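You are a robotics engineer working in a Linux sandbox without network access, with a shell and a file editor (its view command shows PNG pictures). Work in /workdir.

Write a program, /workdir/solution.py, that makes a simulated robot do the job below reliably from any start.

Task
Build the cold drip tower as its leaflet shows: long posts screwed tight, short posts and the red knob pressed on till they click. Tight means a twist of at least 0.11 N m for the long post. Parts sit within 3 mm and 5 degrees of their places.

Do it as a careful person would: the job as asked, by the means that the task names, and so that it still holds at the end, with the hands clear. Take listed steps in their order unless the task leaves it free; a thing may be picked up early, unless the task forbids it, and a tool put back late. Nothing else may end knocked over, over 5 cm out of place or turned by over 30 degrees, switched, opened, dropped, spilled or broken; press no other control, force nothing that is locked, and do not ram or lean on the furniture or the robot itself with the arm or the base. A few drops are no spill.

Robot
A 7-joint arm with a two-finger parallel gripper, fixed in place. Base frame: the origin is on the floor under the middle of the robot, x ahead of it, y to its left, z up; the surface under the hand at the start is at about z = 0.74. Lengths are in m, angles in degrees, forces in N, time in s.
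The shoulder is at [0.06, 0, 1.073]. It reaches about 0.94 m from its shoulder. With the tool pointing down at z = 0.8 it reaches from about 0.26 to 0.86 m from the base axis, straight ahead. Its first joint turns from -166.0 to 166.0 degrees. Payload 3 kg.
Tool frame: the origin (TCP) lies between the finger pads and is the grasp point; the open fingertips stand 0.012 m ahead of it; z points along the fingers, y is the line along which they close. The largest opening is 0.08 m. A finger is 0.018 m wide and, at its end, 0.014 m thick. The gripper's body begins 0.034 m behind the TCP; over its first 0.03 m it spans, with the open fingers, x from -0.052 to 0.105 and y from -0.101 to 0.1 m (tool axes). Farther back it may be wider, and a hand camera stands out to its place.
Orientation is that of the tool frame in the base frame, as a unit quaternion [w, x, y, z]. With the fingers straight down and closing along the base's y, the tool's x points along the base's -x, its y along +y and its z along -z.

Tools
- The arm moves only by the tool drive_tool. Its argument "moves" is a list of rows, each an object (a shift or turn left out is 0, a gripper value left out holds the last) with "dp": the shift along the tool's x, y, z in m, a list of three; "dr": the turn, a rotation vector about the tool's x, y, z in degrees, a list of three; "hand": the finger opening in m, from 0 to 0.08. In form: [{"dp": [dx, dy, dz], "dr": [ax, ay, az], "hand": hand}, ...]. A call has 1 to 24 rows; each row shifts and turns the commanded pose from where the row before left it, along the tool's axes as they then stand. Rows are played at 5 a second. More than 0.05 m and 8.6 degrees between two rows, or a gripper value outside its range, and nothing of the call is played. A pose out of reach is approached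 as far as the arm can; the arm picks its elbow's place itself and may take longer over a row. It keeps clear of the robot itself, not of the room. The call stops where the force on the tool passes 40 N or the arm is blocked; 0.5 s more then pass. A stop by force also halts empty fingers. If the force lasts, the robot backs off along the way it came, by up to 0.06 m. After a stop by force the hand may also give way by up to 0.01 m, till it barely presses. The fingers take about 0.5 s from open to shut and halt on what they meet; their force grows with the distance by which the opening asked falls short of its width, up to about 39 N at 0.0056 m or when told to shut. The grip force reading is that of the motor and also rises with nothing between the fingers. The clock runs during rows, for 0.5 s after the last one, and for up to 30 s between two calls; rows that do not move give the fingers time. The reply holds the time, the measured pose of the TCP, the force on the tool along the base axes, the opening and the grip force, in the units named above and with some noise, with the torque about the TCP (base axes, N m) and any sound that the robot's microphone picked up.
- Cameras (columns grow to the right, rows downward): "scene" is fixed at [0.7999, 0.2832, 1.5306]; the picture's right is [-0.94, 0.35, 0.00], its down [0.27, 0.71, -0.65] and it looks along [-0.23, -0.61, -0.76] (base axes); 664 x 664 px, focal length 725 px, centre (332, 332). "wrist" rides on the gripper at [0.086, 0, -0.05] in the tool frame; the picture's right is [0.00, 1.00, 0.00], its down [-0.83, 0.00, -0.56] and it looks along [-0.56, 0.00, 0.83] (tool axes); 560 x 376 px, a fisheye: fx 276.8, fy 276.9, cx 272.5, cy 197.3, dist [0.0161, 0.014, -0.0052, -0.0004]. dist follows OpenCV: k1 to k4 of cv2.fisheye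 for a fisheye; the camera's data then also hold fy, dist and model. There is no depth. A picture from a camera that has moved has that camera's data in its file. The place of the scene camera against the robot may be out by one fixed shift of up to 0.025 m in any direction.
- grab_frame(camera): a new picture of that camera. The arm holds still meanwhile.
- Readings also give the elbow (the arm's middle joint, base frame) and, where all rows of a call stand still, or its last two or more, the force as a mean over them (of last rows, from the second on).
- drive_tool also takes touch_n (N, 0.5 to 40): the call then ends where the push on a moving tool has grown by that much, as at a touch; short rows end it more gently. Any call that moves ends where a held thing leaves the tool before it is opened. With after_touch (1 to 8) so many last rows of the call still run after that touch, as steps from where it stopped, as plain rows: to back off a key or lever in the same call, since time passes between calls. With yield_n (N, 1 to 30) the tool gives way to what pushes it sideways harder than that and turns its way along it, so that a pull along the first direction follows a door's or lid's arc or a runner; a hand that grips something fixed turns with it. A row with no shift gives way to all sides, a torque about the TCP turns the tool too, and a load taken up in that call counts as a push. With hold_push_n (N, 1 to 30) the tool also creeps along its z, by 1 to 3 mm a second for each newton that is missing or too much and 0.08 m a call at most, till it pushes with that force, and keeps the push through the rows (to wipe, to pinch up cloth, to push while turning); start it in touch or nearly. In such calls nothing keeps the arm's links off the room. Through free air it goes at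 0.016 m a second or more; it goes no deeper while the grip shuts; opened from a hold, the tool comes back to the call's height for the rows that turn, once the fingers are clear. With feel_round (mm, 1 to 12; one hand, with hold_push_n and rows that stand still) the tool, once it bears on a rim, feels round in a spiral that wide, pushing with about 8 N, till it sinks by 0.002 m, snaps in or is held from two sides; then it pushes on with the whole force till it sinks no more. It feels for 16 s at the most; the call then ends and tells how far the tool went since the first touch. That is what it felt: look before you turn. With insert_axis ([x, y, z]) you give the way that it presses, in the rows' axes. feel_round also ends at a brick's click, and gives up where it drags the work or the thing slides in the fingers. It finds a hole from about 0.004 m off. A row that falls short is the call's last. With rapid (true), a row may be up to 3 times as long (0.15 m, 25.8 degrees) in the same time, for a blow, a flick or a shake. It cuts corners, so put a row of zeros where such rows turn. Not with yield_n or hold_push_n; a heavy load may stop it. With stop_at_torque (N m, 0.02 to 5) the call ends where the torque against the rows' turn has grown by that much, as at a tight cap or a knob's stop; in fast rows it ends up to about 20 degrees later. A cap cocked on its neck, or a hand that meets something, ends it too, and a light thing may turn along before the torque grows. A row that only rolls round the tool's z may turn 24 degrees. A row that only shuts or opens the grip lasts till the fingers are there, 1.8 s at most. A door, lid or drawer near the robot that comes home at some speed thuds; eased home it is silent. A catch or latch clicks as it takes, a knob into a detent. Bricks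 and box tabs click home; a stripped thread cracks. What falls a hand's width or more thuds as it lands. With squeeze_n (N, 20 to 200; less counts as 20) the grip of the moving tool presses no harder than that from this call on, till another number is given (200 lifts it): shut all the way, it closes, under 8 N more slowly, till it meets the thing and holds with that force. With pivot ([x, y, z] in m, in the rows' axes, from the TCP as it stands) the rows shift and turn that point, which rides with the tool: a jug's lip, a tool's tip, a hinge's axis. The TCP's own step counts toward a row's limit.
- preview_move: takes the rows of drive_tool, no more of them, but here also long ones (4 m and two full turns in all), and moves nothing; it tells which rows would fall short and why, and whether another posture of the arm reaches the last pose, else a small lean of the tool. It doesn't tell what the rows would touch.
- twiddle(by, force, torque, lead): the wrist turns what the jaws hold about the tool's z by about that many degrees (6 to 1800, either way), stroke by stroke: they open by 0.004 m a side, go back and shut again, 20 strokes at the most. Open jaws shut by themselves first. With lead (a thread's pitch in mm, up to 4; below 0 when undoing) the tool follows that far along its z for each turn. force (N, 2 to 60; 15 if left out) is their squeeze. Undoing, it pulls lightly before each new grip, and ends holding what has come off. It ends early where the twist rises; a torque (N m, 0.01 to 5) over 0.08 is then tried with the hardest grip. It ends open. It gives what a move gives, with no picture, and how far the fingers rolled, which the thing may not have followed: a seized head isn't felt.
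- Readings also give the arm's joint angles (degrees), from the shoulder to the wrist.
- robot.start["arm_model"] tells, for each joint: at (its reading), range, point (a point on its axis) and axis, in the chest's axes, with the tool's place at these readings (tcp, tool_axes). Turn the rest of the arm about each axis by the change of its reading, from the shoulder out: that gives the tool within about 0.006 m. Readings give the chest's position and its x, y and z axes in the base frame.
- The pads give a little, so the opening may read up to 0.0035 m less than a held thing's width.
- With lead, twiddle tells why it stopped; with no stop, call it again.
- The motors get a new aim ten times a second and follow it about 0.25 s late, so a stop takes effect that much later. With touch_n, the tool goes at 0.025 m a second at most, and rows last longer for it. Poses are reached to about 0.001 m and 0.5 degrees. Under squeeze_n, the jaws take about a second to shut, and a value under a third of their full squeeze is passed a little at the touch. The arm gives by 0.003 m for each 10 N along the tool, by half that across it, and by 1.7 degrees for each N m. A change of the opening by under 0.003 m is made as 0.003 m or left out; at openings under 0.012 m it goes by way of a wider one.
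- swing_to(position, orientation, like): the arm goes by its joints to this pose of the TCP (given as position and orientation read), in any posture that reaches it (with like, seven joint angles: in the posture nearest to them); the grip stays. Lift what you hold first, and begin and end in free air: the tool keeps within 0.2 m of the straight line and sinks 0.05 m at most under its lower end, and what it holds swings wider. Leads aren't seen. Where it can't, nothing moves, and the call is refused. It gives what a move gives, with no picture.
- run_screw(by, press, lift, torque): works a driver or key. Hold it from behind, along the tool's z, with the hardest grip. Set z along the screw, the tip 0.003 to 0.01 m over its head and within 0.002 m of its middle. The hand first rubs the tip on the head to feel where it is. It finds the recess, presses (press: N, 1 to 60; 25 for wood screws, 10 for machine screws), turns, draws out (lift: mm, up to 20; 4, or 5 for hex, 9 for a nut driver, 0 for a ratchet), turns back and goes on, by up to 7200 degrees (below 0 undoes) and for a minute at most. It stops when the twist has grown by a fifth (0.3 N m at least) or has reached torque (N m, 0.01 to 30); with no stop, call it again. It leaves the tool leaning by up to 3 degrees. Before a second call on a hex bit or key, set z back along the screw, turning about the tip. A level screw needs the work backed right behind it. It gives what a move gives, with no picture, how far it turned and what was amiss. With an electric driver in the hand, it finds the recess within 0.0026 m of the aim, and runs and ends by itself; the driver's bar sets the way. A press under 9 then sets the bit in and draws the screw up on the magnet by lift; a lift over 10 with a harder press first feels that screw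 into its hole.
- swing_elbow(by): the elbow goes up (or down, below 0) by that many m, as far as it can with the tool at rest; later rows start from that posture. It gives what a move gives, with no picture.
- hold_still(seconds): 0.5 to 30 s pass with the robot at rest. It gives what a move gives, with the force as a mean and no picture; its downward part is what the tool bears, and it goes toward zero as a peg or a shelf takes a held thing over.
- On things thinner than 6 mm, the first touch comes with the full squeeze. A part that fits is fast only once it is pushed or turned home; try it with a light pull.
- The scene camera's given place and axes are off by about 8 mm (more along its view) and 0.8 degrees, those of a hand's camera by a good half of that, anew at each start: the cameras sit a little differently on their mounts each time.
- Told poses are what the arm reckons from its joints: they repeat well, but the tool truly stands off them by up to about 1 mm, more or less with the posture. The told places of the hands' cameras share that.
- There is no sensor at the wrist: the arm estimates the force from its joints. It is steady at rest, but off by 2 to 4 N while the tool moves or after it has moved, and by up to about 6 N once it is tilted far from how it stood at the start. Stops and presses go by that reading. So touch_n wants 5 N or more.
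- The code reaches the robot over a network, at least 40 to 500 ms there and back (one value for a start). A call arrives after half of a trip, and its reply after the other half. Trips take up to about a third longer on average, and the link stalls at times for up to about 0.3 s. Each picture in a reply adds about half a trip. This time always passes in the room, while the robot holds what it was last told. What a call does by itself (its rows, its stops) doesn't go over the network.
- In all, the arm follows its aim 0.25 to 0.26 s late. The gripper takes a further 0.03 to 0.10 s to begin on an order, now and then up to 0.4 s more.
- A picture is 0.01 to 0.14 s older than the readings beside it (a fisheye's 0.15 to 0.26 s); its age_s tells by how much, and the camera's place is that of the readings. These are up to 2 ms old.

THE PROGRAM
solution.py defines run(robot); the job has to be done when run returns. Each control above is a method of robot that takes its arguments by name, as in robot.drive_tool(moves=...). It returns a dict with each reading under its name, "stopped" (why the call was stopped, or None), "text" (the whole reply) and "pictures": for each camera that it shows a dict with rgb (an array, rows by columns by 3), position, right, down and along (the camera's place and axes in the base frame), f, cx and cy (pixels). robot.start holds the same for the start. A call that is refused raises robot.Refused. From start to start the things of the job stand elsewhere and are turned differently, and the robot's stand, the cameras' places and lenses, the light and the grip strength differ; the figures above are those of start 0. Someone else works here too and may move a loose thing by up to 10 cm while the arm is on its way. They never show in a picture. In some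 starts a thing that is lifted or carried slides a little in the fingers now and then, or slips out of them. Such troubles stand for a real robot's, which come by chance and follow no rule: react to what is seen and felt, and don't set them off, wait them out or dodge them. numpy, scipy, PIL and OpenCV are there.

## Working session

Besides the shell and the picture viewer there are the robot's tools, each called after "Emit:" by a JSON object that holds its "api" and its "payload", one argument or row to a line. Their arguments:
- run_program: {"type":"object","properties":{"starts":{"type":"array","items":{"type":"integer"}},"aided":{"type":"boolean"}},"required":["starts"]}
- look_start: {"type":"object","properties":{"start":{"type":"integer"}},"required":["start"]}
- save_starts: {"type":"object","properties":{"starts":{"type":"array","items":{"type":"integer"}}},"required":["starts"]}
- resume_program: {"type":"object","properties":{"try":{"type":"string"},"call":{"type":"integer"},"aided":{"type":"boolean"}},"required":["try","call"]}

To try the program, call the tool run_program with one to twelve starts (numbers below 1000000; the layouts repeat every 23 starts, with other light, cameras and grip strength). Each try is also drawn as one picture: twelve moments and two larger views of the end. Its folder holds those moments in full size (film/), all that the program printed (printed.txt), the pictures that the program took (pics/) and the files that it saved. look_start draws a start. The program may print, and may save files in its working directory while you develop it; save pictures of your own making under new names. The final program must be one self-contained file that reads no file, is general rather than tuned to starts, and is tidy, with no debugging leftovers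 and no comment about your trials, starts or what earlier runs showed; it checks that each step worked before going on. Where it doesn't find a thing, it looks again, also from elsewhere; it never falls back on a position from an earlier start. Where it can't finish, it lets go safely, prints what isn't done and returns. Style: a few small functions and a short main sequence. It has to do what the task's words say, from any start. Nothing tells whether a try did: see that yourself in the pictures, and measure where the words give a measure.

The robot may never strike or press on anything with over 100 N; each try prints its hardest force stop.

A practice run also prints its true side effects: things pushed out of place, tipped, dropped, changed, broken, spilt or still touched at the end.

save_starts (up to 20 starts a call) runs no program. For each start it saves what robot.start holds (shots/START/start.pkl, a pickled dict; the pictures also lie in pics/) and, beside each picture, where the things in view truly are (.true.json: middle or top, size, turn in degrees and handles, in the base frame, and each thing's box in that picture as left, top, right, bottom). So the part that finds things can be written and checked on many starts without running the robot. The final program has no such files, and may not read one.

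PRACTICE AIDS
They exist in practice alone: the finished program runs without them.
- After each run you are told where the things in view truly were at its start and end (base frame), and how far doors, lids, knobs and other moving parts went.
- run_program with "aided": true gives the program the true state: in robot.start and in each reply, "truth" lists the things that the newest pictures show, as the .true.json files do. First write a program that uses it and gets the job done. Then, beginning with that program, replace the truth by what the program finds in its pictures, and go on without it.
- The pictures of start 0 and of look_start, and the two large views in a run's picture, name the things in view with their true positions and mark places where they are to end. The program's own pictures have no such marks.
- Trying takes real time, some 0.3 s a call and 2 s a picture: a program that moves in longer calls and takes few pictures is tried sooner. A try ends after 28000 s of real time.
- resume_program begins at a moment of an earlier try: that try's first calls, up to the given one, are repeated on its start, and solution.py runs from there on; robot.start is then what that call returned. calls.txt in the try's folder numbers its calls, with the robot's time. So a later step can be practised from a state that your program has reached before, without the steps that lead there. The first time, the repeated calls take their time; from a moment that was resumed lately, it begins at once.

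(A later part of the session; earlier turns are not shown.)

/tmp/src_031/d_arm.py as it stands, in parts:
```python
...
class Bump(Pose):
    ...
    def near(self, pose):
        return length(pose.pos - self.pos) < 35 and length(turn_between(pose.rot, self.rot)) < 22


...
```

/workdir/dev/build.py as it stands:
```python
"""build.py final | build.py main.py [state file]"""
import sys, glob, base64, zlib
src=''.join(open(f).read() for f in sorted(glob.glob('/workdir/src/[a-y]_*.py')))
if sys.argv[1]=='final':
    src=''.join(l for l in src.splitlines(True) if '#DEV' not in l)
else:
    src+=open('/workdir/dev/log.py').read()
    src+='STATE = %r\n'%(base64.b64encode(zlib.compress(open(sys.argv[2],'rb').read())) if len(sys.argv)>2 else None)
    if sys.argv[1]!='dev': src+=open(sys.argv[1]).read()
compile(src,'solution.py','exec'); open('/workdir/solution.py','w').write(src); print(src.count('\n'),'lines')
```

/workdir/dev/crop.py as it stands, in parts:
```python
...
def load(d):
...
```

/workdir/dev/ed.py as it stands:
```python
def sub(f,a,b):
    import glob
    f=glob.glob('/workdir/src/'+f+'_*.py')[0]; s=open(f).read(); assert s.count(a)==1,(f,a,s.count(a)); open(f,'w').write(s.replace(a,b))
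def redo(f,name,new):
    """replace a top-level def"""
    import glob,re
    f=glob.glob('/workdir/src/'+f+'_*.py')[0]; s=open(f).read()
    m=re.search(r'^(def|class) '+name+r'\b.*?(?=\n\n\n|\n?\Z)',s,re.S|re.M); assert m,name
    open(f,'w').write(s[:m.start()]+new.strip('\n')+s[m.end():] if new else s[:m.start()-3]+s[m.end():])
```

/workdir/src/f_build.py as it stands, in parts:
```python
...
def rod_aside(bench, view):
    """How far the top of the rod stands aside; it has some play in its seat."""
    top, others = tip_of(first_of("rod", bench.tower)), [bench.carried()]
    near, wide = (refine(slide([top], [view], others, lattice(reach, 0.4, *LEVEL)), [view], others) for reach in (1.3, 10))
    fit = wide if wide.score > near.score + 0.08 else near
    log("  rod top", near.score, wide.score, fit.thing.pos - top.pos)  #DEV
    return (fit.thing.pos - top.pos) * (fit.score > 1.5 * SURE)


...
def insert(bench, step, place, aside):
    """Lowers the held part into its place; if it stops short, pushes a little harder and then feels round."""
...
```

Emit:
{"api": "run_program", "payload": {
  "starts": [405,406,407,408,409,410]
}}

```text
start 405: the program ran to its end; ended at 1434 s after 575 calls; force stops 0; side effects: none; picture: runs/033_start405/film.png
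truly, at the start (base frame, m): drip tower base middle [0.651, 0.097, 0.758], turned -10.0 degrees; cork coaster middle [0.451, 0.073, 0.744], turned -67.0 degrees; glass carafe middle [0.402, 0.196, 0.77], turned -4.0 degrees; carafe collar middle [0.7, 0.513, 0.748], turned 151.0 degrees; large shelf middle [0.656, -0.078, 0.75], turned -88.0 degrees; amber grounds glass middle [0.561, 0.232, 0.768], turned -10.0 degrees; filter disc middle [0.464, 0.315, 0.761], turned -76.0 degrees; spreader dish middle [0.541, 0.341, 0.747], turned 43.0 degrees; small shelf middle [0.596, 0.456, 0.745], turned 96.0 degrees; blue water glass middle [0.694, 0.329, 0.768], turned 145.0 degrees; valve rod middle [0.686, -0.195, 0.781], turned -103.0 degrees; water glass lid middle [0.568, -0.292, 0.747], turned -8.0 degrees; long post middle [0.874, 0.064, 0.799], turned 66.0 degrees; long post middle [0.802, -0.007, 0.799], turned 108.0 degrees; long post middle [0.755, -0.071, 0.799], turned 94.0 degrees; long post middle [0.81, -0.092, 0.799], turned 114.0 degrees
truly, at the end (base frame, m): drip tower base middle [0.65, 0.096, 0.758], turned -11.0 degrees; cork coaster middle [0.65, 0.097, 0.766], turned -63.0 degrees; glass carafe middle [0.65, 0.096, 0.8], turned -29.0 degrees; large shelf middle [0.65, 0.095, 0.878], turned -100.0 degrees; amber grounds glass middle [0.65, 0.095, 0.885], turned -35.0 degrees; spreader dish middle [0.65, 0.095, 0.915], turned 18.0 degrees; small shelf middle [0.651, 0.096, 0.946], turned 80.0 degrees; blue water glass middle [0.651, 0.096, 0.963], turned 135.0 degrees; water glass lid middle [0.65, 0.096, 0.992], turned 27.0 degrees; long post middle [0.691, 0.036, 0.822], turned 93.0 degrees; long post middle [0.59, 0.055, 0.822], turned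 118.0 degrees; long post middle [0.609, 0.155, 0.822], turned 117.0 degrees; long post middle [0.71, 0.136, 0.822], turned -164.0 degrees; short post middle [0.611, 0.069, 0.916], turned 83.0 degrees; short post middle [0.623, 0.134, 0.916], turned 176.0 degrees; short post middle [0.688, 0.122, 0.916], turned 106.0 degrees
A mishap: a part has slipped from the fingers.
A mishap: a part has slipped from the fingers.
The tower is built.

start 406: the program ran to its end; ended at 1298 s after 518 calls; force stops 0; side effects: none; picture: runs/033_start406/film.png
truly, at the start (base frame, m): drip tower base middle [0.711, 0.056, 0.758], turned 162.0 degrees; cork coaster middle [0.619, 0.257, 0.744], turned 93.0 degrees; glass carafe middle [0.547, 0.038, 0.77], turned 99.0 degrees; carafe collar middle [0.772, 0.229, 0.748], turned -65.0 degrees; large shelf middle [0.686, -0.145, 0.75], turned -80.0 degrees; amber grounds glass middle [0.536, 0.195, 0.768], turned 170.0 degrees; filter disc middle [0.551, 0.409, 0.761], turned -88.0 degrees; spreader dish middle [0.647, 0.381, 0.747], turned 105.0 degrees; small shelf middle [0.764, 0.4, 0.745], turned -143.0 degrees; blue water glass middle [0.515, 0.282, 0.768], turned -153.0 degrees; valve rod middle [0.692, -0.292, 0.781], turned -110.0 degrees; water glass lid middle [0.5, -0.067, 0.747], turned -18.0 degrees; long post middle [0.83, -0.046, 0.799], turned 68.0 degrees; long post middle [0.843, -0.102, 0.799], turned 108.0 degrees; long post middle [0.913, -0.134, 0.799], turned 90.0 degrees; long post middle [0.867, -0.206, 0.799], turned 117.0 degrees
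truly, at the end (base frame, m): drip tower base middle [0.711, 0.055, 0.758], turned 161.0 degrees; cork coaster middle [0.711, 0.054, 0.766], turned -30.0 degrees; glass carafe middle [0.712, 0.055, 0.8], turned 65.0 degrees; large shelf middle [0.711, 0.055, 0.878], turned -109.0 degrees; amber grounds glass middle [0.712, 0.054, 0.885], turned 150.0 degrees; spreader dish middle [0.712, 0.055, 0.915], turned 75.0 degrees; small shelf middle [0.711, 0.055, 0.946], turned 161.0 degrees; blue water glass middle [0.711, 0.055, 0.963], turned -168.0 degrees; water glass lid middle [0.711, 0.055, 0.992], turned 1.0 degrees; long post middle [0.679, 0.119, 0.822], turned 69.0 degrees; long post middle [0.775, 0.086, 0.822], turned 68.0 degrees; long post middle [0.742, -0.01, 0.822], turned -148.0 degrees; long post middle [0.646, 0.023, 0.822], turned -166.0 degrees; short post middle [0.731, 0.013, 0.916], turned -172.0 degrees; short post middle [0.753, 0.075, 0.916], turned 69.0 degrees; short post middle [0.669, 0.034, 0.916], turned 52.0 degrees
A mishap: the rod did not stay in its place.
The tower is built.

start 407: the program ran to its end; ended at 1104 s after 491 calls; force stops 0; side effects: none; picture: runs/033_start407/film.png
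truly, at the start (base frame, m): drip tower base middle [0.635, 0.136, 0.758], turned -90.0 degrees; cork coaster middle [0.375, 0.256, 0.744], turned 169.0 degrees; glass carafe middle [0.498, 0.17, 0.77], turned -80.0 degrees; carafe collar middle [0.483, 0.39, 0.748], turned 123.0 degrees; large shelf middle [0.649, -0.056, 0.75], turned -16.0 degrees; amber grounds glass middle [0.638, 0.353, 0.768], turned -114.0 degrees; filter disc middle [0.768, 0.155, 0.761], turned -55.0 degrees; spreader dish middle [0.751, 0.411, 0.747], turned -102.0 degrees; small shelf middle [0.639, 0.514, 0.745], turned 45.0 degrees; blue water glass middle [0.729, 0.273, 0.768], turned 69.0 degrees; valve rod middle [0.598, -0.196, 0.781], turned -79.0 degrees; water glass lid middle [0.374, 0.111, 0.747], turned -34.0 degrees; long post middle [0.777, 0.04, 0.799], turned 112.0 degrees; long post middle [0.815, -0.025, 0.799], turned 76.0 degrees; long post middle [0.867, -0.023, 0.799], turned 58.0 degrees; long post middle [0.826, -0.083, 0.799], turned 76.0 degrees
truly, at the end (base frame, m): drip tower base middle [0.634, 0.135, 0.758], turned -90.0 degrees; cork coaster middle [0.634, 0.135, 0.766], turned 138.0 degrees; glass carafe middle [0.633, 0.135, 0.8], turned -94.0 degrees; large shelf middle [0.634, 0.135, 0.878], turned 0.0 degrees; amber grounds glass middle [0.634, 0.135, 0.885], turned -129.0 degrees; spreader dish middle [0.633, 0.136, 0.915], turned 18.0 degrees; small shelf middle [0.635, 0.135, 0.946], turned 90.0 degrees; blue water glass middle [0.635, 0.135, 0.963], turned 40.0 degrees; water glass lid middle [0.634, 0.135, 0.992], turned -34.0 degrees; long post middle [0.685, 0.186, 0.822], turned 108.0 degrees; long post middle [0.583, 0.084, 0.822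], turned 93.0 degrees; long post middle [0.583, 0.186, 0.822], turned 91.0 degrees; short post middle [0.667, 0.102, 0.916], turned -6.0 degrees; short post middle [0.667, 0.168, 0.916], turned 104.0 degrees; short post middle [0.601, 0.168, 0.916], turned 170.0 degrees; short post middle [0.601, 0.102, 0.916], turned 138.0 degrees
The tower is built.

start 408: the program ran to its end; ended at 1249 s after 507 calls; force stops 0; side effects: none; picture: runs/033_start408/film.png
truly, at the start (base frame, m): drip tower base middle [0.678, 0.163, 0.758], turned -90.0 degrees; cork coaster middle [0.507, 0.245, 0.744], turned -77.0 degrees; glass carafe middle [0.453, 0.412, 0.77], turned 121.0 degrees; carafe collar middle [0.696, 0.547, 0.748], turned -129.0 degrees; large shelf middle [0.67, -0.023, 0.75], turned -4.0 degrees; amber grounds glass middle [0.529, 0.144, 0.768], turned 148.0 degrees; filter disc middle [0.818, 0.426, 0.761], turned 105.0 degrees; spreader dish middle [0.566, 0.519, 0.747], turned 143.0 degrees; small shelf middle [0.809, 0.316, 0.745], turned -87.0 degrees; blue water glass middle [0.702, 0.315, 0.768], turned -86.0 degrees; valve rod middle [0.684, -0.17, 0.781], turned -101.0 degrees; water glass lid middle [0.468, -0.057, 0.747], turned -119.0 degrees; long post middle [0.801, 0.029, 0.799], turned 86.0 degrees; long post middle [0.886, -0.016, 0.799], turned 61.0 degrees; long post middle [0.859, -0.101, 0.799], turned 103.0 degrees; long post middle [0.738, -0.183, 0.799], turned 99.0 degrees
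truly, at the end (base frame, m): drip tower base middle [0.676, 0.163, 0.758], turned -89.0 degrees; cork coaster middle [0.676, 0.163, 0.766], turned -76.0 degrees; glass carafe middle [0.677, 0.163, 0.8], turned 91.0 degrees; large shelf middle [0.676, 0.163, 0.878], turned 1.0 degrees; amber grounds glass middle [0.677, 0.162, 0.885], turned -166.0 degrees; spreader dish middle [0.677, 0.162, 0.915], turned 113.0 degrees; small shelf middle [0.677, 0.162, 0.946], turned 90.0 degrees; blue water glass middle [0.677, 0.162, 0.963], turned 50.0 degrees; water glass lid middle [0.677, 0.162, 0.992], turned -103.0 degrees; long post middle [0.625, 0.213, 0.822], turned 118.0 degrees; long post middle [0.626, 0.111, 0.822], turned 142.0 degrees; long post middle [0.727, 0.214, 0.822], turned 134.0 degrees; short post middle [0.708, 0.196, 0.916], turned 62.0 degrees; short post middle [0.643, 0.129, 0.916], turned 92.0 degrees; short post middle [0.642, 0.195, 0.916], turned 15.0 degrees; valve knob middle [0.677, 0.162, 1.01], turned 64.0 degrees
A mishap: a part has slipped from the fingers.
The tower is built.

start 409: the program ran to its end; ended at 1090 s after 473 calls; force stops 0; side effects: none; picture: runs/033_start409/film.png
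truly, at the start (base frame, m): drip tower base middle [0.67, -0.064, 0.758], turned -166.0 degrees; cork coaster middle [0.422, -0.037, 0.744], turned 122.0 degrees; glass carafe middle [0.421, 0.181, 0.77], turned 136.0 degrees; carafe collar middle [0.53, 0.092, 0.748], turned -91.0 degrees; large shelf middle [0.646, -0.257, 0.75], turned -60.0 degrees; amber grounds glass middle [0.568, 0.2, 0.768], turned -71.0 degrees; filter disc middle [0.615, 0.31, 0.761], turned 80.0 degrees; spreader dish middle [0.535, 0.348, 0.747], turned 54.0 degrees; small shelf middle [0.72, 0.312, 0.745], turned 170.0 degrees; blue water glass middle [0.758, 0.125, 0.768], turned 124.0 degrees; valve rod middle [0.659, -0.385, 0.781], turned -103.0 degrees; water glass lid middle [0.629, -0.523, 0.747], turned -2.0 degrees; long post middle [0.793, -0.235, 0.799], turned 97.0 degrees; long post middle [0.826, -0.298, 0.799], turned 66.0 degrees; long post middle [0.83, -0.358, 0.799], turned 103.0 degrees; long post middle [0.89, -0.327, 0.799], turned 98.0 degrees
truly, at the end (base frame, m): drip tower base middle [0.669, -0.064, 0.758], turned -166.0 degrees; cork coaster middle [0.67, -0.064, 0.766], turned 152.0 degrees; glass carafe middle [0.67, -0.064, 0.8], turned 106.0 degrees; large shelf middle [0.669, -0.064, 0.878], turned -76.0 degrees; amber grounds glass middle [0.668, -0.064, 0.885], turned -102.0 degrees; spreader dish middle [0.669, -0.065, 0.915], turned 9.0 degrees; small shelf middle [0.668, -0.064, 0.946], turned 105.0 degrees; blue water glass middle [0.669, -0.064, 0.963], turned 123.0 degrees; water glass lid middle [0.669, -0.065, 0.992], turned 27.0 degrees; long post middle [0.706, -0.002, 0.822], turned 142.0 degrees; long post middle [0.607, -0.027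, 0.822], turned 143.0 degrees; long post middle [0.632, -0.126, 0.822], turned -124.0 degrees; long post middle [0.731, -0.101, 0.822], turned -64.0 degrees; short post middle [0.692, -0.024, 0.916], turned 137.0 degrees; short post middle [0.628, -0.04, 0.916], turned -137.0 degrees; short post middle [0.645, -0.104, 0.916], turned 163.0 degrees
The tower is built.

start 410: the program ran to its end; ended at 1129 s after 484 calls; force stops 0; side effects: none; picture: runs/033_start410/film.png
truly, at the start (base frame, m): drip tower base middle [0.606, 0.095, 0.758], turned 1.0 degrees; cork coaster middle [0.743, 0.046, 0.744], turned 167.0 degrees; glass carafe middle [0.454, 0.256, 0.77], turned 13.0 degrees; carafe collar middle [0.575, 0.235, 0.748], turned -62.0 degrees; large shelf middle [0.663, -0.092, 0.75], turned -106.0 degrees; amber grounds glass middle [0.55, 0.311, 0.768], turned 6.0 degrees; filter disc middle [0.722, 0.157, 0.761], turned 87.0 degrees; spreader dish middle [0.747, 0.429, 0.747], turned -33.0 degrees; small shelf middle [0.764, 0.296, 0.745], turned -100.0 degrees; blue water glass middle [0.619, 0.474, 0.768], turned -140.0 degrees; valve rod middle [0.702, -0.215, 0.781], turned -59.0 degrees; water glass lid middle [0.411, -0.026, 0.747], turned -33.0 degrees; long post middle [0.828, -0.022, 0.799], turned 80.0 degrees; long post middle [0.875, -0.03, 0.799], turned 90.0 degrees; long post middle [0.863, -0.118, 0.799], turned 95.0 degrees; long post middle [0.876, -0.199, 0.799], turned 92.0 degrees
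truly, at the end (base frame, m): drip tower base middle [0.605, 0.094, 0.758], turned 2.0 degrees; cork coaster middle [0.605, 0.094, 0.766], turned -131.0 degrees; glass carafe middle [0.604, 0.094, 0.8], turned -15.0 degrees; large shelf middle [0.604, 0.093, 0.878], turned -88.0 degrees; amber grounds glass middle [0.603, 0.093, 0.885], turned -22.0 degrees; spreader dish middle [0.604, 0.093, 0.915], turned -151.0 degrees; small shelf middle [0.604, 0.093, 0.946], turned 2.0 degrees; blue water glass middle [0.605, 0.092, 0.963], turned -153.0 degrees; water glass lid middle [0.605, 0.092, 0.992], turned -16.0 degrees; long post middle [0.654, 0.147, 0.822], turned 142.0 degrees; long post middle [0.556, 0.041, 0.822], turned 109.0 degrees; long post middle [0.552, 0.143, 0.822], turned 116.0 degrees; short post middle [0.638, 0.062, 0.916], turned 9.0 degrees; short post middle [0.57, 0.125, 0.916], turned 22.0 degrees; short post middle [0.572, 0.059, 0.916], turned 114.0 degrees; short post middle [0.636, 0.128, 0.916], turned 125.0 degrees
The tower is built.
```

```bash
cd /workdir; awk '/STATE.* rod/{f=1} f' runs/033_start406/log.txt | grep -v "^    #" | cut -c1-230 | head -90; grep -c FELT runs/033*/log.txt; grep -h -B1 -A1 "TROUBLE a part" runs/033*/log.txt | cut -c1-150
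```

```text
== STATE call 396 rod real 944
take rod [-24.9 697.8 812.   45.   -0.    0. ] 34.0
    view 116
  seen 0.6 [-0.2 -0.   0. ]
    view 117
  at [ 0.3 -0.3 -0.2] 0.51 [ 1.1  0.4 -0. ]
    view 118
  shut 0.38 [ 0.8 -0.3 -0. ]
bring [   4.8  655.9 1005.2   41.7    0.3   -0. ] 42.1
    view 119
  grip 0.6 0.6 0.44 [ 0.2 -0.2  1. ]
  tower 0.64 [-0.  -0.3] 0.06
  carrier 0.56 [-0.   0.1]
  down [-0.4 -0.1  0.7]
    view 120
  tower 0.65 [ 0.  -0.1] -0.01
  placed 0.15 [-0.1 -1.4 -0.1] 0.26
  DOUBT
    view 121
    view 122
    view 123
  placed 0.16 [ 0.7 -1.5  0. ] 0.95
    view 124
    view 125
    view 126
  AGAIN rod [(0, 0.27, array([640.,  31., 782.]), 0), (1, 0.31, array([801.,  45., 983.]), 34), (2, 0.1, array([652., 105., 803.]), 0), (4, 0.47, array([711.,  46., 993.]), 10), (5, 0.4, array([ 713.,   40., 1029.]), 169), (6, 0.5
    view 127
    view 128
    view 129
  CLOSER 0.61 [711.5  50.3 975.2] 12
  TROUBLE the rod did not stay in its place
== STATE call 440 rod real 1032
take rod [   3.9  651.8 1005.    75.8   -0.6    2. ] 1.65
    view 130
  seen 0.74 [-0.4 -0.4  0. ]
    view 131
  at [-0.4 -0.4 -0.2] 0.46 [ 1.3 -0.6 -0. ]
    view 132
  shut 0.37 [ 0.7 -0.  -0. ]
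bring [-24.9 698.  811.8  44.3   7.8  -6.6] 99.0
    view 133
  grip 0.66 0.66 0.51 [ 0.1 -0.3 -0.1]
  down [0.1 0.1 1. ]
    view 134
  set 0.52 [2.9 0.4 0. ]
take rod [-24.7 700.2 812.   45.    0.    0. ] 34.0
    view 135
  seen 0.66 [-0.4 -0.3  0. ]
    view 136
  at [-0.1 -0.1 -0.6] 0.44 [ 0.2  0.3 -0. ]
    view 137
  shut 0.36 [-0.4  0.1 -0. ]
bring [   4.7  654.7 1005.    42.     0.2    0.1] 41.89
    view 138
  grip 0.48 0.48 0.62 [ 0.  -0.  -0.2]
  tower 0.61 [0.1 0.3] 0.08
  carrier 0.55 [0.  0.1]
  down [-0.8 -0.1 -0.4]
    view 139
  tower 0.65 [-1.8 -0.6] -0.35
  placed 0.78 [0.1 0.4 0. ] 0.31
== STATE call 477 lid real 1111
take lid [ -8.7 445.  759.5  45.    0.   -0. ] 46.07
    view 140
  seen 0.74 [-0.1 -0.5 -0. ]
    view 141
  at [-0.6  0.7  0.2] 0.61 [-0.3  0.5 -0. ]
    view 142
  shut 0.57 [-0.1  1.1 -0. ]
bring [   4.7  653.3 1004.7   42.5    0.     0. ] 29.54
    view 143
  grip 0.51 0.51 0.5 [0.  0.1 0.1]
  tower 0.65 [ 0.1 -0.3] 0.04
  carrier 0.55 [-0.9 -1.1]
  rod top 0.44 0.56 [5.1 5.9 0. ]
  down [1.8 1.8 5.4]
  down [1.8 1.7 5.1]
  FELT
  down [-1.4  0.4 -0.6]
    view 144
  tower 0.66 [1.  1.5] -0.4
  placed 0.72 [-1.4 -0.4  0. ] 0.05
== STATE call 498 knob real 1257
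take knob [ 13.3 481.9 755.   45.    0.   -0. ] 18.35
    view 145
  seen 0.68 [ 0.4  0.1 -0. ]
    view 146
  at [ 0.6 -0.3 -0.5] 0.77 [-0.3  0.4  0. ]
    view 147
  shut 0.79 [-0.3 -0.3  0. ]
runs/033_start405/log.txt:0
runs/033_start406/log.txt:1
runs/033_start407/log.txt:0
runs/033_start408/log.txt:0
runs/033_start409/log.txt:0
runs/033_start410/log.txt:0
    #125 t271 drive {'moves': 4} [461.1 438.7 802.8] F [0.5, 0.0, 0.4] w 0.0  stopped in row 4: the held thing left the tool; the commanded pose is no
  TROUBLE a part has slipped from the fingers
    #126 t272 drive {'moves': 2} [461.5 438.4 802.3] F [0.4, -0.2, 0.1] w 58.1  
--
    #443 t1157 drive {'moves': 24} [689.5 -97.1 882. ] F [0.3, -1.7, 2.6] w 0.0  stopped in row 7: the held thing left the tool; the commanded pose is
  TROUBLE a part has slipped from the fingers
    #444 t1158 drive {'moves': 2} [689.6 -97.  882. ] F [0.3, -1.6, 2.5] w 19.0  
--
    #325 t890 drive {'moves': 22} [576.4  46.4 883.2] F [-1.3, -1.7, 0.5] w 0.0  stopped in row 4: the held thing left the tool; the commanded pose is
  TROUBLE a part has slipped from the fingers
    #326 t891 drive {'moves': 2} [576.3  46.2 883. ] F [-1.0, -1.5, 0.6] w 26.9  
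```

```bash
cd /workdir && for f in runs/02[2-9]*/log.txt runs/03*/log.txt; do awk -v n=${f:5:12} '/STATE.* rod/{r=1} /STATE.* lid/{r=0;f=1} /STATE.* knob/{f=0} r&&/placed/{p=$0} f&&/rod top/{print n, p, "|", $0} f&&/FELT/{print "   FELT"}' $f; done | cut -c1-130; grep -A22 "STATE call 396" runs/033_start406/log.txt | grep "^    #" | cut -c1-140
```

```text
023_start1/l   placed 0.82 [0.3 0.2 0. ] 0.09 |   rod top 0.44 0.5 [0.4 0.2 0. ]
023_start102   placed 0.84 [-0.8  0.1 -0. ] 0.1 |   rod top 0.56 0.56 [-0.5  1.   0. ]
023_start12/   placed 0.77 [ 0.4 -0.1  0. ] 0.03 |   rod top 0.42 0.42 [ 0.3 -0.7  0. ]
023_start6/l   placed 0.84 [-0.2  0.5  0. ] 0.1 |   rod top 0.44 0.44 [-0.1  0.3  0. ]
023_start9/l   placed 0.83 [-0.1  0.2  0. ] 0.14 |   rod top 0.46 0.46 [-0.3  0.1  0. ]
029_start230   placed 0.79 [-0.6  0.4  0. ] 0.04 |   rod top 0.51 0.51 [ 0.9  0.6 -0. ]
029_start233   placed 0.81 [ 0.1 -0.1  0. ] 0.17 |   rod top 0.5 0.5 [0.8 1.  0. ]
029_start234   placed 0.78 [-0.5 -0.1 -0. ] 0.21 |   rod top 0.49 0.49 [-0.   0.2  0. ]
029_start235   placed 0.79 [0.1 0.4 0. ] 0.07 |   rod top 0.51 0.51 [0.  0.9 0. ]
029_start237   placed 0.82 [-0.6  0.2  0. ] 0.24 |   rod top 0.57 0.57 [0.1 1.1 0. ]
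029_start248   placed 0.86 [-0.2 -0.   0. ] 0.21 |   rod top 0.52 0.52 [0.4 0.4 0. ]
030_start234   placed 0.8 [-0.2  0.   0. ] 0.23 |   rod top 0.51 0.51 [0.1 0.8 0. ]
030_start248   placed 0.85 [-0.5  0.5  0. ] 0.03 |   rod top 0.53 0.53 [0.3 1.2 0. ]
030_start251   placed 0.79 [-0.2 -0.3 -0. ] 0.44 |   rod top 0.46 0.46 [0.4 0.2 0. ]
030_start252   placed 0.81 [-0.4 -0.   0. ] 0.43 |   rod top 0.42 0.42 [-0.5  0.1  0. ]
031_start248   placed 0.85 [-0.7  0.4  0. ] 0.32 |   rod top 0.53 0.53 [0.1 1.  0. ]
031_start300   placed 0.8 [-0.6 -0.1  0. ] 0.19 |   rod top 0.56 0.56 [-0.2  1.   0. ]
031_start302   placed 0.79 [0.5 0.7 0.1] 0.16 |   rod top 0.45 0.45 [ 0.3 -0.1  0. ]
031_start303   placed 0.83 [-0.2 -0.2  0. ] 0.17 |   rod top 0.55 0.55 [0.7 0.6 0. ]
031_start304   placed 0.86 [-0.2  0.1  0. ] 0.01 |   rod top 0.46 0.46 [0.3 0.4 0. ]
032_start301   placed 0.81 [-0.2 -0.2 -0. ] 0.09 |   rod top 0.58 0.58 [0.1 0.6 0. ]
032_start400   placed 0.8 [-0.8 -0.1  0. ] 0.18 |   rod top 0.52 0.52 [-0.1  0.9  0. ]
032_start401   placed 0.74 [ 0.3 -0.4  0. ] 0.11 |   rod top 0.49 0.49 [ 0.6 -0.3  0. ]
032_start402   placed 0.76 [-0.2 -0.5  0.1] 0.1 |   rod top 0.56 0.56 [0.2 0.7 0. ]
032_start403   placed 0.82 [-0.2 -0.1  0. ] 0.02 |   rod top 0.53 0.53 [0.1 0.7 0. ]
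032_start404   placed 0.79 [ 0.4 -1.  -0.1] 0.28 |   rod top 0.5 0.49 [ 0.2 -1.2  0. ]
033_start405   placed 0.8 [-0.3  0.2  0. ] 0.15 |   rod top 0.47 0.47 [0.2 0.5 0. ]
033_start406   placed 0.78 [0.1 0.4 0. ] 0.31 |   rod top 0.44 0.56 [5.1 5.9 0. ]
   FELT
033_start407   placed 0.77 [ 0.2 -0.7  0.1] 0.11 |   rod top 0.53 0.53 [1.1 0.4 0. ]
033_start408   placed 0.75 [ 0.4 -0.1 -0. ] 0.21 |   rod top 0.51 0.51 [0.7 0.4 0. ]
033_start409   placed 0.83 [-0.1 -0.3 -0. ] 0.2 |   rod top 0.54 0.54 [0.4 0.3 0. ]
033_start410   placed 0.84 [ 0.3 -0.3 -0. ] 0.07 |   rod top 0.43 0.43 [ 0.5 -0.2  0. ]
    #399 t1048 drive {'moves': 2} [ 692.9 -293.1  871.7] F [1.1, -0.8, 0.9] w 29.4  
    #402 t1052 drive {'moves': 8, 'touch_n': 7} [ 693.2 -293.7  811.8] F [-0.3, -0.7, 1.4] w 29.4  
    #404 t1054 drive {'moves': 2} [ 693.2 -293.7  811.9] F [-0.3, -0.8, 1.6] w 7.0  
    #411 t1070 drive {'moves': 24, 'touch_n': 6} [ 712.8   55.2 1004.9] F [0.5, -0.8, 2.8] w 7.0  stopped in row 24: the force on the tool c
    #412 t1071 drive {'moves': 2} [ 712.8   55.2 1004.9] F [0.6, -0.8, 2.6] w 19.0  
```

```bash
cd /workdir/dev && python - <<'E'
import pickle,cv2,numpy as np
ims=[]
for n in (120,139,143,144):
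    d=pickle.load(open('/workdir/runs/033_start406/v%03d.pk'%n,'rb')); im=cv2.imdecode(d['rgb'],1)[...,::-1]
    ims.append(cv2.resize(im[110:376,150:410],None,fx=2.2,fy=2.2,interpolation=cv2.INTER_CUBIC))
cv2.imwrite('/tmp/a.jpg',np.vstack([np.hstack(ims[:2]),np.hstack(ims[2:])]))
E
awk '/STATE call 477/{f=1} /STATE call 498/{f=0} f' ../runs/033_start406/log.txt | grep "^    #" | cut -c1-200;  grep -B6 "view 139" ../runs/033_start406/log.txt | cut -c1-150
```

```text
    #480 t1212 drive {'moves': 2} [499.7 -67.2 820.3] F [0.0, -0.1, 2.3] w 80.1  
    #483 t1215 drive {'moves': 7, 'touch_n': 7} [499.1 -67.1 759.7] F [0.6, -0.4, 2.0] w 80.1  
    #485 t1217 drive {'moves': 2} [499.1 -67.  759.7] F [0.6, -0.5, 2.0] w 56.7  
    #492 t1233 drive {'moves': 21, 'touch_n': 6} [ 711.9   54.2 1010. ] F [-0.4, -0.4, 1.4] w 56.7  stopped in row 17: the force on the tool changed by as much as was asked; the commanded pose now lie
    #493 t1235 drive {'moves': 7, 'touch_n': 8} [ 711.9   54.2 1009.7] F [0.1, -0.7, 2.3] w 56.7  stopped in row 5: the force on the tool changed by as much as was asked; the commanded pose now lies o
    #494 t1252 drive {'moves': 5, 'hold_push_n': 8, 'feel_round': 3} [ 708.9   53.1 1004. ] F [1.6, -2.4, 8.5] w 55.4  
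    #495 t1254 drive {'moves': 2} [ 708.9   53.1 1004. ] F [0.4, -0.4, 0.7] w 69.4  
  grip 0.48 0.48 0.62 [ 0.  -0.  -0.2]
  tower 0.61 [0.1 0.3] 0.08
  carrier 0.55 [0.  0.1]
    #473 t1197 drive {'moves': 24, 'touch_n': 6} [ 712.1   54.4 1004.8] F [0.3, 0.8, 1.4] w 7.0  stopped in row 24: the force on the tool changed by a
  down [-0.8 -0.1 -0.4]
    #474 t1198 drive {'moves': 2} [ 712.1   54.4 1004.8] F [0.2, 0.4, 1.1] w 19.0  
    view 139
```

View /tmp/a.jpg

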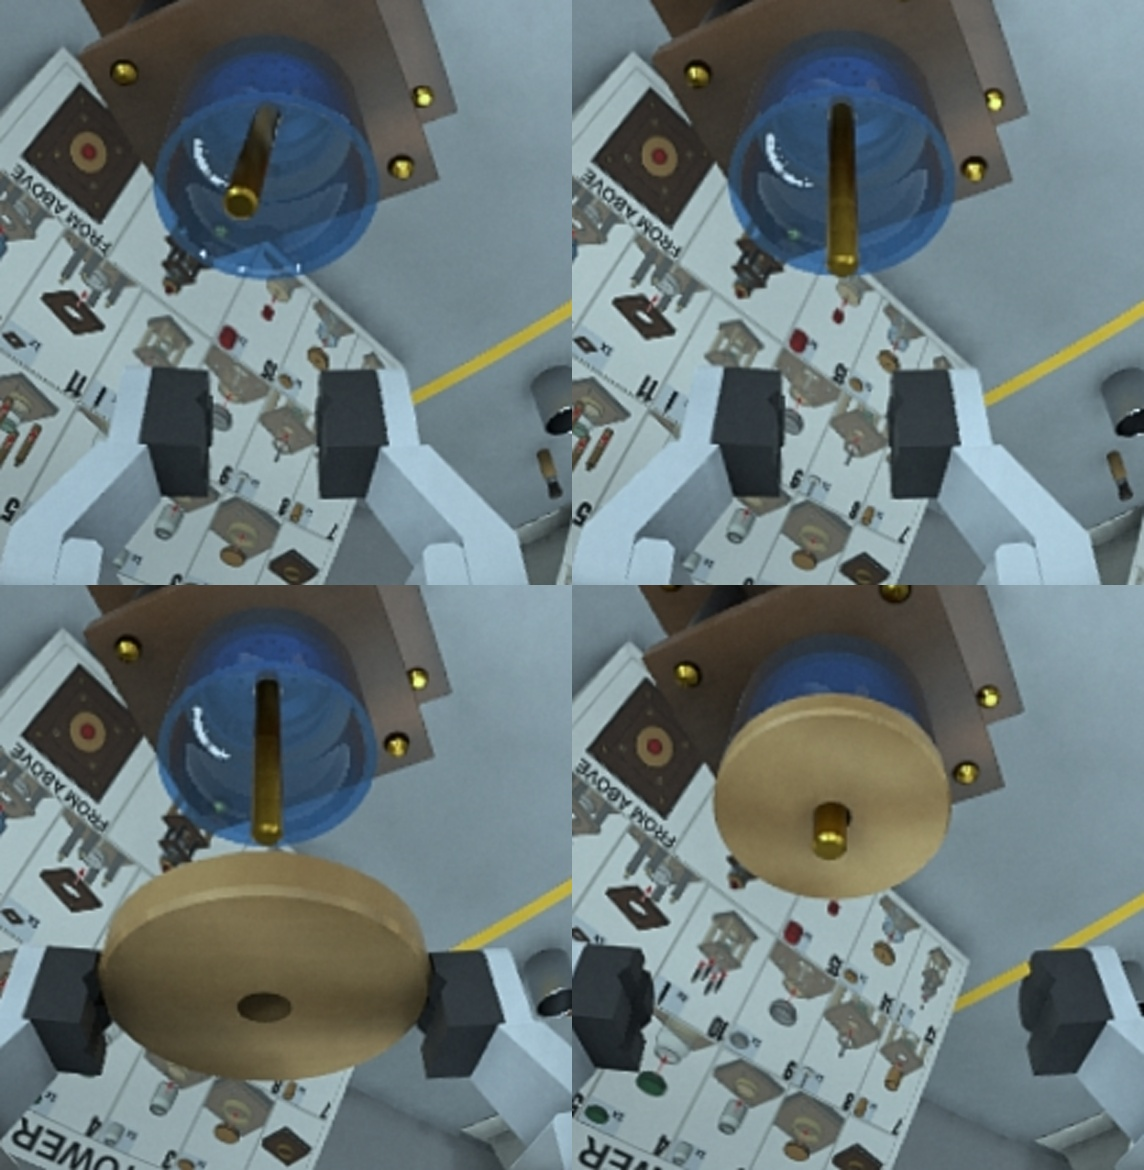

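```bash
cd /workdir && python - <<'E'
import sys; sys.path.insert(0,'dev')
from ed import *
sub('f','fit = wide if wide.score > near.score + 0.08 else near','fit = wide if wide.score > near.score + 0.2 else near')
E
python dev/build.py dev
```

```text
1850 lines
```

Emit:
{"api": "run_program", "payload": {
  "starts": [411,412,413,414,415,417]
}}

```text
start 411: the program ran to its end; ended at 1189 s after 489 calls; force stops 1, the hardest at 79 N; side effects: none; picture: runs/034_start411/film.png
truly, at the start (base frame, m): drip tower base middle [0.669, 0.215, 0.758], turned -94.0 degrees; cork coaster middle [0.452, 0.241, 0.744], turned -31.0 degrees; glass carafe middle [0.604, 0.383, 0.77], turned 9.0 degrees; carafe collar middle [0.532, 0.532, 0.748], turned -12.0 degrees; large shelf middle [0.641, 0.043, 0.75], turned -12.0 degrees; amber grounds glass middle [0.735, 0.581, 0.768], turned -103.0 degrees; filter disc middle [0.716, 0.489, 0.761], turned 164.0 degrees; spreader dish middle [0.45, 0.634, 0.747], turned -143.0 degrees; small shelf middle [0.744, 0.4, 0.745], turned -78.0 degrees; blue water glass middle [0.634, 0.593, 0.768], turned -114.0 degrees; valve rod middle [0.688, -0.127, 0.781], turned -77.0 degrees; water glass lid middle [0.934, -0.054, 0.747], turned -119.0 degrees; long post middle [0.753, 0.106, 0.799], turned 97.0 degrees; long post middle [0.824, 0.036, 0.799], turned 53.0 degrees; long post middle [0.81, -0.054, 0.799], turned 89.0 degrees; long post middle [0.753, -0.141, 0.799], turned 86.0 degrees
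truly, at the end (base frame, m): drip tower base middle [0.669, 0.214, 0.758], turned -94.0 degrees; cork coaster middle [0.669, 0.215, 0.766], turned -50.0 degrees; glass carafe middle [0.67, 0.214, 0.8], turned -10.0 degrees; carafe collar middle [0.67, 0.214, 0.831], turned -31.0 degrees; large shelf middle [0.668, 0.214, 0.878], turned -4.0 degrees; amber grounds glass middle [0.668, 0.214, 0.885], turned 73.0 degrees; spreader dish middle [0.668, 0.213, 0.915], turned -178.0 degrees; small shelf middle [0.669, 0.214, 0.946], turned -94.0 degrees; blue water glass middle [0.67, 0.215, 0.963], turned -104.0 degrees; water glass lid middle [0.669, 0.215, 0.992], turned -3.0 degrees; long post middle [0.716, 0.16, 0.822], turned 114.0 degrees; long post middle [0.615, 0.167, 0.822], turned 99.0 degrees; long post middle [0.622, 0.269, 0.822], turned 120.0 degrees; long post middle [0.723, 0.262, 0.822], turned 112.0 degrees; short post middle [0.704, 0.244, 0.916], turned 38.0 degrees; short post middle [0.638, 0.249, 0.916], turned 134.0 degrees
The tower is built.

start 412: the program ran to its end; ended at 1414 s after 596 calls; force stops 1, the hardest at 40 N; side effects: none; picture: runs/034_start412/film.png
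truly, at the start (base frame, m): drip tower base middle [0.616, -0.066, 0.758], turned -78.0 degrees; cork coaster middle [0.449, 0.07, 0.744], turned 40.0 degrees; glass carafe middle [0.465, -0.109, 0.77], turned -33.0 degrees; carafe collar middle [0.62, 0.289, 0.748], turned 162.0 degrees; large shelf middle [0.661, -0.269, 0.75], turned -90.0 degrees; amber grounds glass middle [0.589, 0.071, 0.768], turned 159.0 degrees; filter disc middle [0.493, -0.025, 0.761], turned 113.0 degrees; spreader dish middle [0.491, 0.179, 0.747], turned 54.0 degrees; small shelf middle [0.701, 0.192, 0.745], turned 0.0 degrees; blue water glass middle [0.755, -0.046, 0.768], turned 89.0 degrees; valve rod middle [0.594, -0.391, 0.781], turned -117.0 degrees; water glass lid middle [0.712, -0.487, 0.747], turned 170.0 degrees; long post middle [0.819, -0.224, 0.799], turned 108.0 degrees; long post middle [0.766, -0.236, 0.799], turned 92.0 degrees; long post middle [0.877, -0.251, 0.799], turned 117.0 degrees; long post middle [0.783, -0.368, 0.799], turned 79.0 degrees
truly, at the end (base frame, m): drip tower base middle [0.615, -0.066, 0.758], turned -78.0 degrees; cork coaster middle [0.615, -0.066, 0.766], turned 22.0 degrees; glass carafe middle [0.615, -0.066, 0.8], turned 20.0 degrees; large shelf middle [0.615, -0.067, 0.878], turned -78.0 degrees; amber grounds glass middle [0.614, -0.067, 0.885], turned -99.0 degrees; spreader dish middle [0.613, -0.066, 0.915], turned 6.0 degrees; small shelf middle [0.615, -0.066, 0.946], turned -77.0 degrees; blue water glass middle [0.614, -0.066, 0.963], turned 86.0 degrees; water glass lid middle [0.614, -0.066, 0.992], turned -153.0 degrees; long post middle [0.554, -0.027, 0.822], turned 122.0 degrees; long post middle [0.654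, -0.005, 0.822], turned 112.0 degrees; long post middle [0.675, -0.105, 0.822], turned -123.0 degrees; long post middle [0.576, -0.126, 0.822], turned 112.0 degrees; short post middle [0.589, -0.106, 0.916], turned 175.0 degrees; short post middle [0.575, -0.041, 0.916], turned -107.0 degrees; short post middle [0.64, -0.027, 0.916], turned 121.0 degrees
A mishap: a part has slipped from the fingers.
A mishap: the lid does not go into its place.
A mishap: the lid does not go into its place.
The tower is built.

start 413: the program ran to its end; ended at 1641 s after 629 calls; force stops 0; side effects: none; picture: runs/034_start413/film.png
truly, at the start (base frame, m): drip tower base middle [0.665, 0.1, 0.758], turned -91.0 degrees; cork coaster middle [0.558, 0.539, 0.744], turned 88.0 degrees; glass carafe middle [0.453, 0.232, 0.77], turned 109.0 degrees; carafe collar middle [0.453, 0.448, 0.748], turned -53.0 degrees; large shelf middle [0.642, -0.067, 0.75], turned 75.0 degrees; amber grounds glass middle [0.364, 0.386, 0.768], turned 64.0 degrees; filter disc middle [0.56, 0.385, 0.761], turned -155.0 degrees; spreader dish middle [0.697, 0.378, 0.747], turned -50.0 degrees; small shelf middle [0.736, 0.258, 0.745], turned -75.0 degrees; blue water glass middle [0.603, 0.246, 0.768], turned 100.0 degrees; valve rod middle [0.575, -0.191, 0.781], turned -84.0 degrees; water glass lid middle [0.84, -0.233, 0.747], turned 23.0 degrees; long post middle [0.799, -0.021, 0.799], turned 117.0 degrees; long post middle [0.813, -0.076, 0.799], turned 57.0 degrees; long post middle [0.712, -0.186, 0.799], turned 103.0 degrees; long post middle [0.782, -0.161, 0.799], turned 64.0 degrees
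truly, at the end (base frame, m): drip tower base middle [0.664, 0.1, 0.758], turned -91.0 degrees; cork coaster middle [0.665, 0.1, 0.766], turned 57.0 degrees; glass carafe middle [0.666, 0.1, 0.8], turned 92.0 degrees; large shelf middle [0.665, 0.101, 0.878], turned 89.0 degrees; amber grounds glass middle [0.664, 0.101, 0.885], turned 15.0 degrees; spreader dish middle [0.664, 0.101, 0.915], turned -56.0 degrees; small shelf middle [0.664, 0.102, 0.946], turned 179.0 degrees; blue water glass middle [0.664, 0.103, 0.963], turned -115.0 degrees; valve rod middle [0.664, 0.117, 0.976], turned -23.0 degrees; water glass lid middle [0.735, -0.193, 0.747], turned 46.0 degrees; long post middle [0.716, 0.15, 0.822], turned 109.0 degrees; long post middle [0.612, 0.05, 0.822], turned 74.0 degrees; long post middle [0.615, 0.152, 0.822], turned 139.0 degrees; long post middle [0.714, 0.048, 0.822], turned 84.0 degrees; short post middle [0.633, 0.135, 0.916], turned -151.0 degrees; short post middle [0.697, 0.067, 0.916], turned 144.0 degrees
A mishap: the lid does not go into its place.
A mishap: the lid does not go into its place.
A mishap: the lid does not go into its place.
A mishap: the lid does not go into its place.
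A mishap: the lid does not go into its place.
A mishap: the lid does not go into its place.
A mishap: the lid does not go into its place.
Stopped, as the lid could not be put in.
Not done: lid, knob.

start 414: the program ran to its end; ended at 1161 s after 500 calls; force stops 0; side effects: none; picture: runs/034_start414/film.png
truly, at the start (base frame, m): drip tower base middle [0.671, -0.379, 0.758], turned -158.0 degrees; cork coaster middle [0.617, -0.199, 0.744], turned 122.0 degrees; glass carafe middle [0.845, -0.137, 0.77], turned 42.0 degrees; carafe collar middle [0.544, -0.128, 0.748], turned 129.0 degrees; large shelf middle [0.491, -0.478, 0.75], turned -124.0 degrees; amber grounds glass middle [0.644, -0.005, 0.768], turned -137.0 degrees; filter disc middle [0.881, -0.058, 0.761], turned -140.0 degrees; spreader dish middle [0.749, -0.262, 0.747], turned -50.0 degrees; small shelf middle [0.831, -0.301, 0.745], turned -135.0 degrees; blue water glass middle [0.736, -0.166, 0.768], turned -129.0 degrees; valve rod middle [0.324, -0.416, 0.781], turned -105.0 degrees; water glass lid middle [0.383, -0.567, 0.747], turned 8.0 degrees; long post middle [0.622, -0.538, 0.799], turned 71.0 degrees; long post middle [0.594, -0.578, 0.799], turned 49.0 degrees; long post middle [0.539, -0.619, 0.799], turned 23.0 degrees; long post middle [0.466, -0.632, 0.799], turned 49.0 degrees
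truly, at the end (base frame, m): drip tower base middle [0.67, -0.379, 0.758], turned -159.0 degrees; cork coaster middle [0.67, -0.38, 0.766], turned 113.0 degrees; glass carafe middle [0.67, -0.379, 0.8], turned 72.0 degrees; large shelf middle [0.669, -0.379, 0.878], turned -69.0 degrees; amber grounds glass middle [0.668, -0.378, 0.885], turned -175.0 degrees; spreader dish middle [0.668, -0.379, 0.915], turned -134.0 degrees; small shelf middle [0.669, -0.379, 0.946], turned 111.0 degrees; blue water glass middle [0.669, -0.38, 0.963], turned -153.0 degrees; water glass lid middle [0.668, -0.38, 0.992], turned 44.0 degrees; long post middle [0.641, -0.445, 0.822], turned 10.0 degrees; long post middle [0.699, -0.313, 0.822], turned 51.0 degrees; long post middle [0.604, -0.35, 0.822], turned 78.0 degrees; short post middle [0.65, -0.422, 0.916], turned 138.0 degrees; short post middle [0.626, -0.36, 0.916], turned -137.0 degrees; short post middle [0.687, -0.336, 0.916], turned -89.0 degrees; valve knob middle [0.669, -0.38, 1.01], turned 124.0 degrees
A mishap: a part has slipped from the fingers.
A mishap: a part has slipped from the fingers.
The tower is built.

start 415: the program ran to its end; ended at 1131 s after 492 calls; force stops 0; side effects: none; picture: runs/034_start415/film.png
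truly, at the start (base frame, m): drip tower base middle [0.612, 0.178, 0.758], turned 82.0 degrees; cork coaster middle [0.574, 0.514, 0.744], turned -96.0 degrees; glass carafe middle [0.404, 0.071, 0.77], turned 121.0 degrees; carafe collar middle [0.637, 0.351, 0.748], turned 136.0 degrees; large shelf middle [0.667, -0.052, 0.75], turned -87.0 degrees; amber grounds glass middle [0.475, 0.171, 0.768], turned 178.0 degrees; filter disc middle [0.561, 0.362, 0.761], turned -109.0 degrees; spreader dish middle [0.754, 0.436, 0.747], turned -25.0 degrees; small shelf middle [0.734, 0.331, 0.745], turned -90.0 degrees; blue water glass middle [0.771, 0.535, 0.768], turned 87.0 degrees; valve rod middle [0.654, -0.163, 0.781], turned -90.0 degrees; water glass lid middle [0.855, -0.083, 0.747], turned 110.0 degrees; long post middle [0.774, 0.115, 0.799], turned 107.0 degrees; long post middle [0.785, 0.061, 0.799], turned 110.0 degrees; long post middle [0.769, -0.015, 0.799], turned 91.0 degrees; long post middle [0.87, -0.151, 0.799], turned 93.0 degrees
truly, at the end (base frame, m): drip tower base middle [0.611, 0.177, 0.758], turned 82.0 degrees; cork coaster middle [0.612, 0.177, 0.766], turned -119.0 degrees; glass carafe middle [0.611, 0.177, 0.8], turned 158.0 degrees; large shelf middle [0.611, 0.176, 0.878], turned -98.0 degrees; amber grounds glass middle [0.612, 0.176, 0.885], turned -115.0 degrees; spreader dish middle [0.612, 0.176, 0.915], turned 12.0 degrees; small shelf middle [0.612, 0.176, 0.946], turned -8.0 degrees; blue water glass middle [0.612, 0.177, 0.963], turned -26.0 degrees; water glass lid middle [0.611, 0.177, 0.992], turned 148.0 degrees; long post middle [0.568, 0.235, 0.822], turned 125.0 degrees; long post middle [0.553, 0.134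, 0.822], turned 117.0 degrees; long post middle [0.654, 0.119, 0.822], turned 136.0 degrees; short post middle [0.639, 0.139, 0.916], turned 118.0 degrees; short post middle [0.574, 0.149, 0.916], turned 96.0 degrees; short post middle [0.583, 0.214, 0.916], turned -163.0 degrees; valve knob middle [0.612, 0.177, 1.01], turned -13.0 degrees
The tower is built.

start 417: the program ran to its end; ended at 1084 s after 415 calls; force stops 0; side effects: none; picture: runs/034_start417/film.png
truly, at the start (base frame, m): drip tower base middle [0.674, 0.191, 0.758], turned 14.0 degrees; cork coaster middle [0.622, 0.364, 0.744], turned -102.0 degrees; glass carafe middle [0.503, 0.151, 0.77], turned -118.0 degrees; carafe collar middle [0.417, 0.349, 0.748], turned 90.0 degrees; large shelf middle [0.652, -0.01, 0.75], turned 7.0 degrees; amber grounds glass middle [0.627, 0.498, 0.768], turned 21.0 degrees; filter disc middle [0.58, 0.583, 0.761], turned 136.0 degrees; spreader dish middle [0.523, 0.29, 0.747], turned -166.0 degrees; small shelf middle [0.734, 0.368, 0.745], turned -95.0 degrees; blue water glass middle [0.535, 0.382, 0.768], turned 24.0 degrees; valve rod middle [0.569, -0.123, 0.781], turned -100.0 degrees; water glass lid middle [0.751, -0.131, 0.747], turned -96.0 degrees; long post middle [0.799, 0.056, 0.799], turned 77.0 degrees; long post middle [0.799, 0.014, 0.799], turned 109.0 degrees; long post middle [0.864, 0.039, 0.799], turned 126.0 degrees; long post middle [0.782, -0.052, 0.799], turned 70.0 degrees
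truly, at the end (base frame, m): drip tower base middle [0.674, 0.191, 0.758], turned 14.0 degrees; cork coaster middle [0.674, 0.19, 0.766], turned -163.0 degrees; glass carafe middle [0.674, 0.19, 0.8], turned -75.0 degrees; large shelf middle [0.674, 0.19, 0.878], turned 104.0 degrees; amber grounds glass middle [0.673, 0.191, 0.885], turned -9.0 degrees; spreader dish middle [0.673, 0.191, 0.915], turned 149.0 degrees; small shelf middle [0.675, 0.189, 0.946], turned 14.0 degrees; blue water glass middle [0.676, 0.189, 0.963], turned 24.0 degrees; water glass lid middle [0.676, 0.189, 0.992], turned -68.0 degrees; long post middle [0.637, 0.129, 0.822], turned 112.0 degrees; long post middle [0.612, 0.228, 0.822], turned 98.0 degrees; long post middle [0.736, 0.154, 0.822], turned 140.0 degrees; long post middle [0.711, 0.253, 0.822], turned 104.0 degrees; short post middle [0.634, 0.214, 0.916], turned -180.0 degrees; short post middle [0.65, 0.15, 0.916], turned 136.0 degrees; short post middle [0.714, 0.166, 0.916], turned 12.0 degrees
The tower is built.
```

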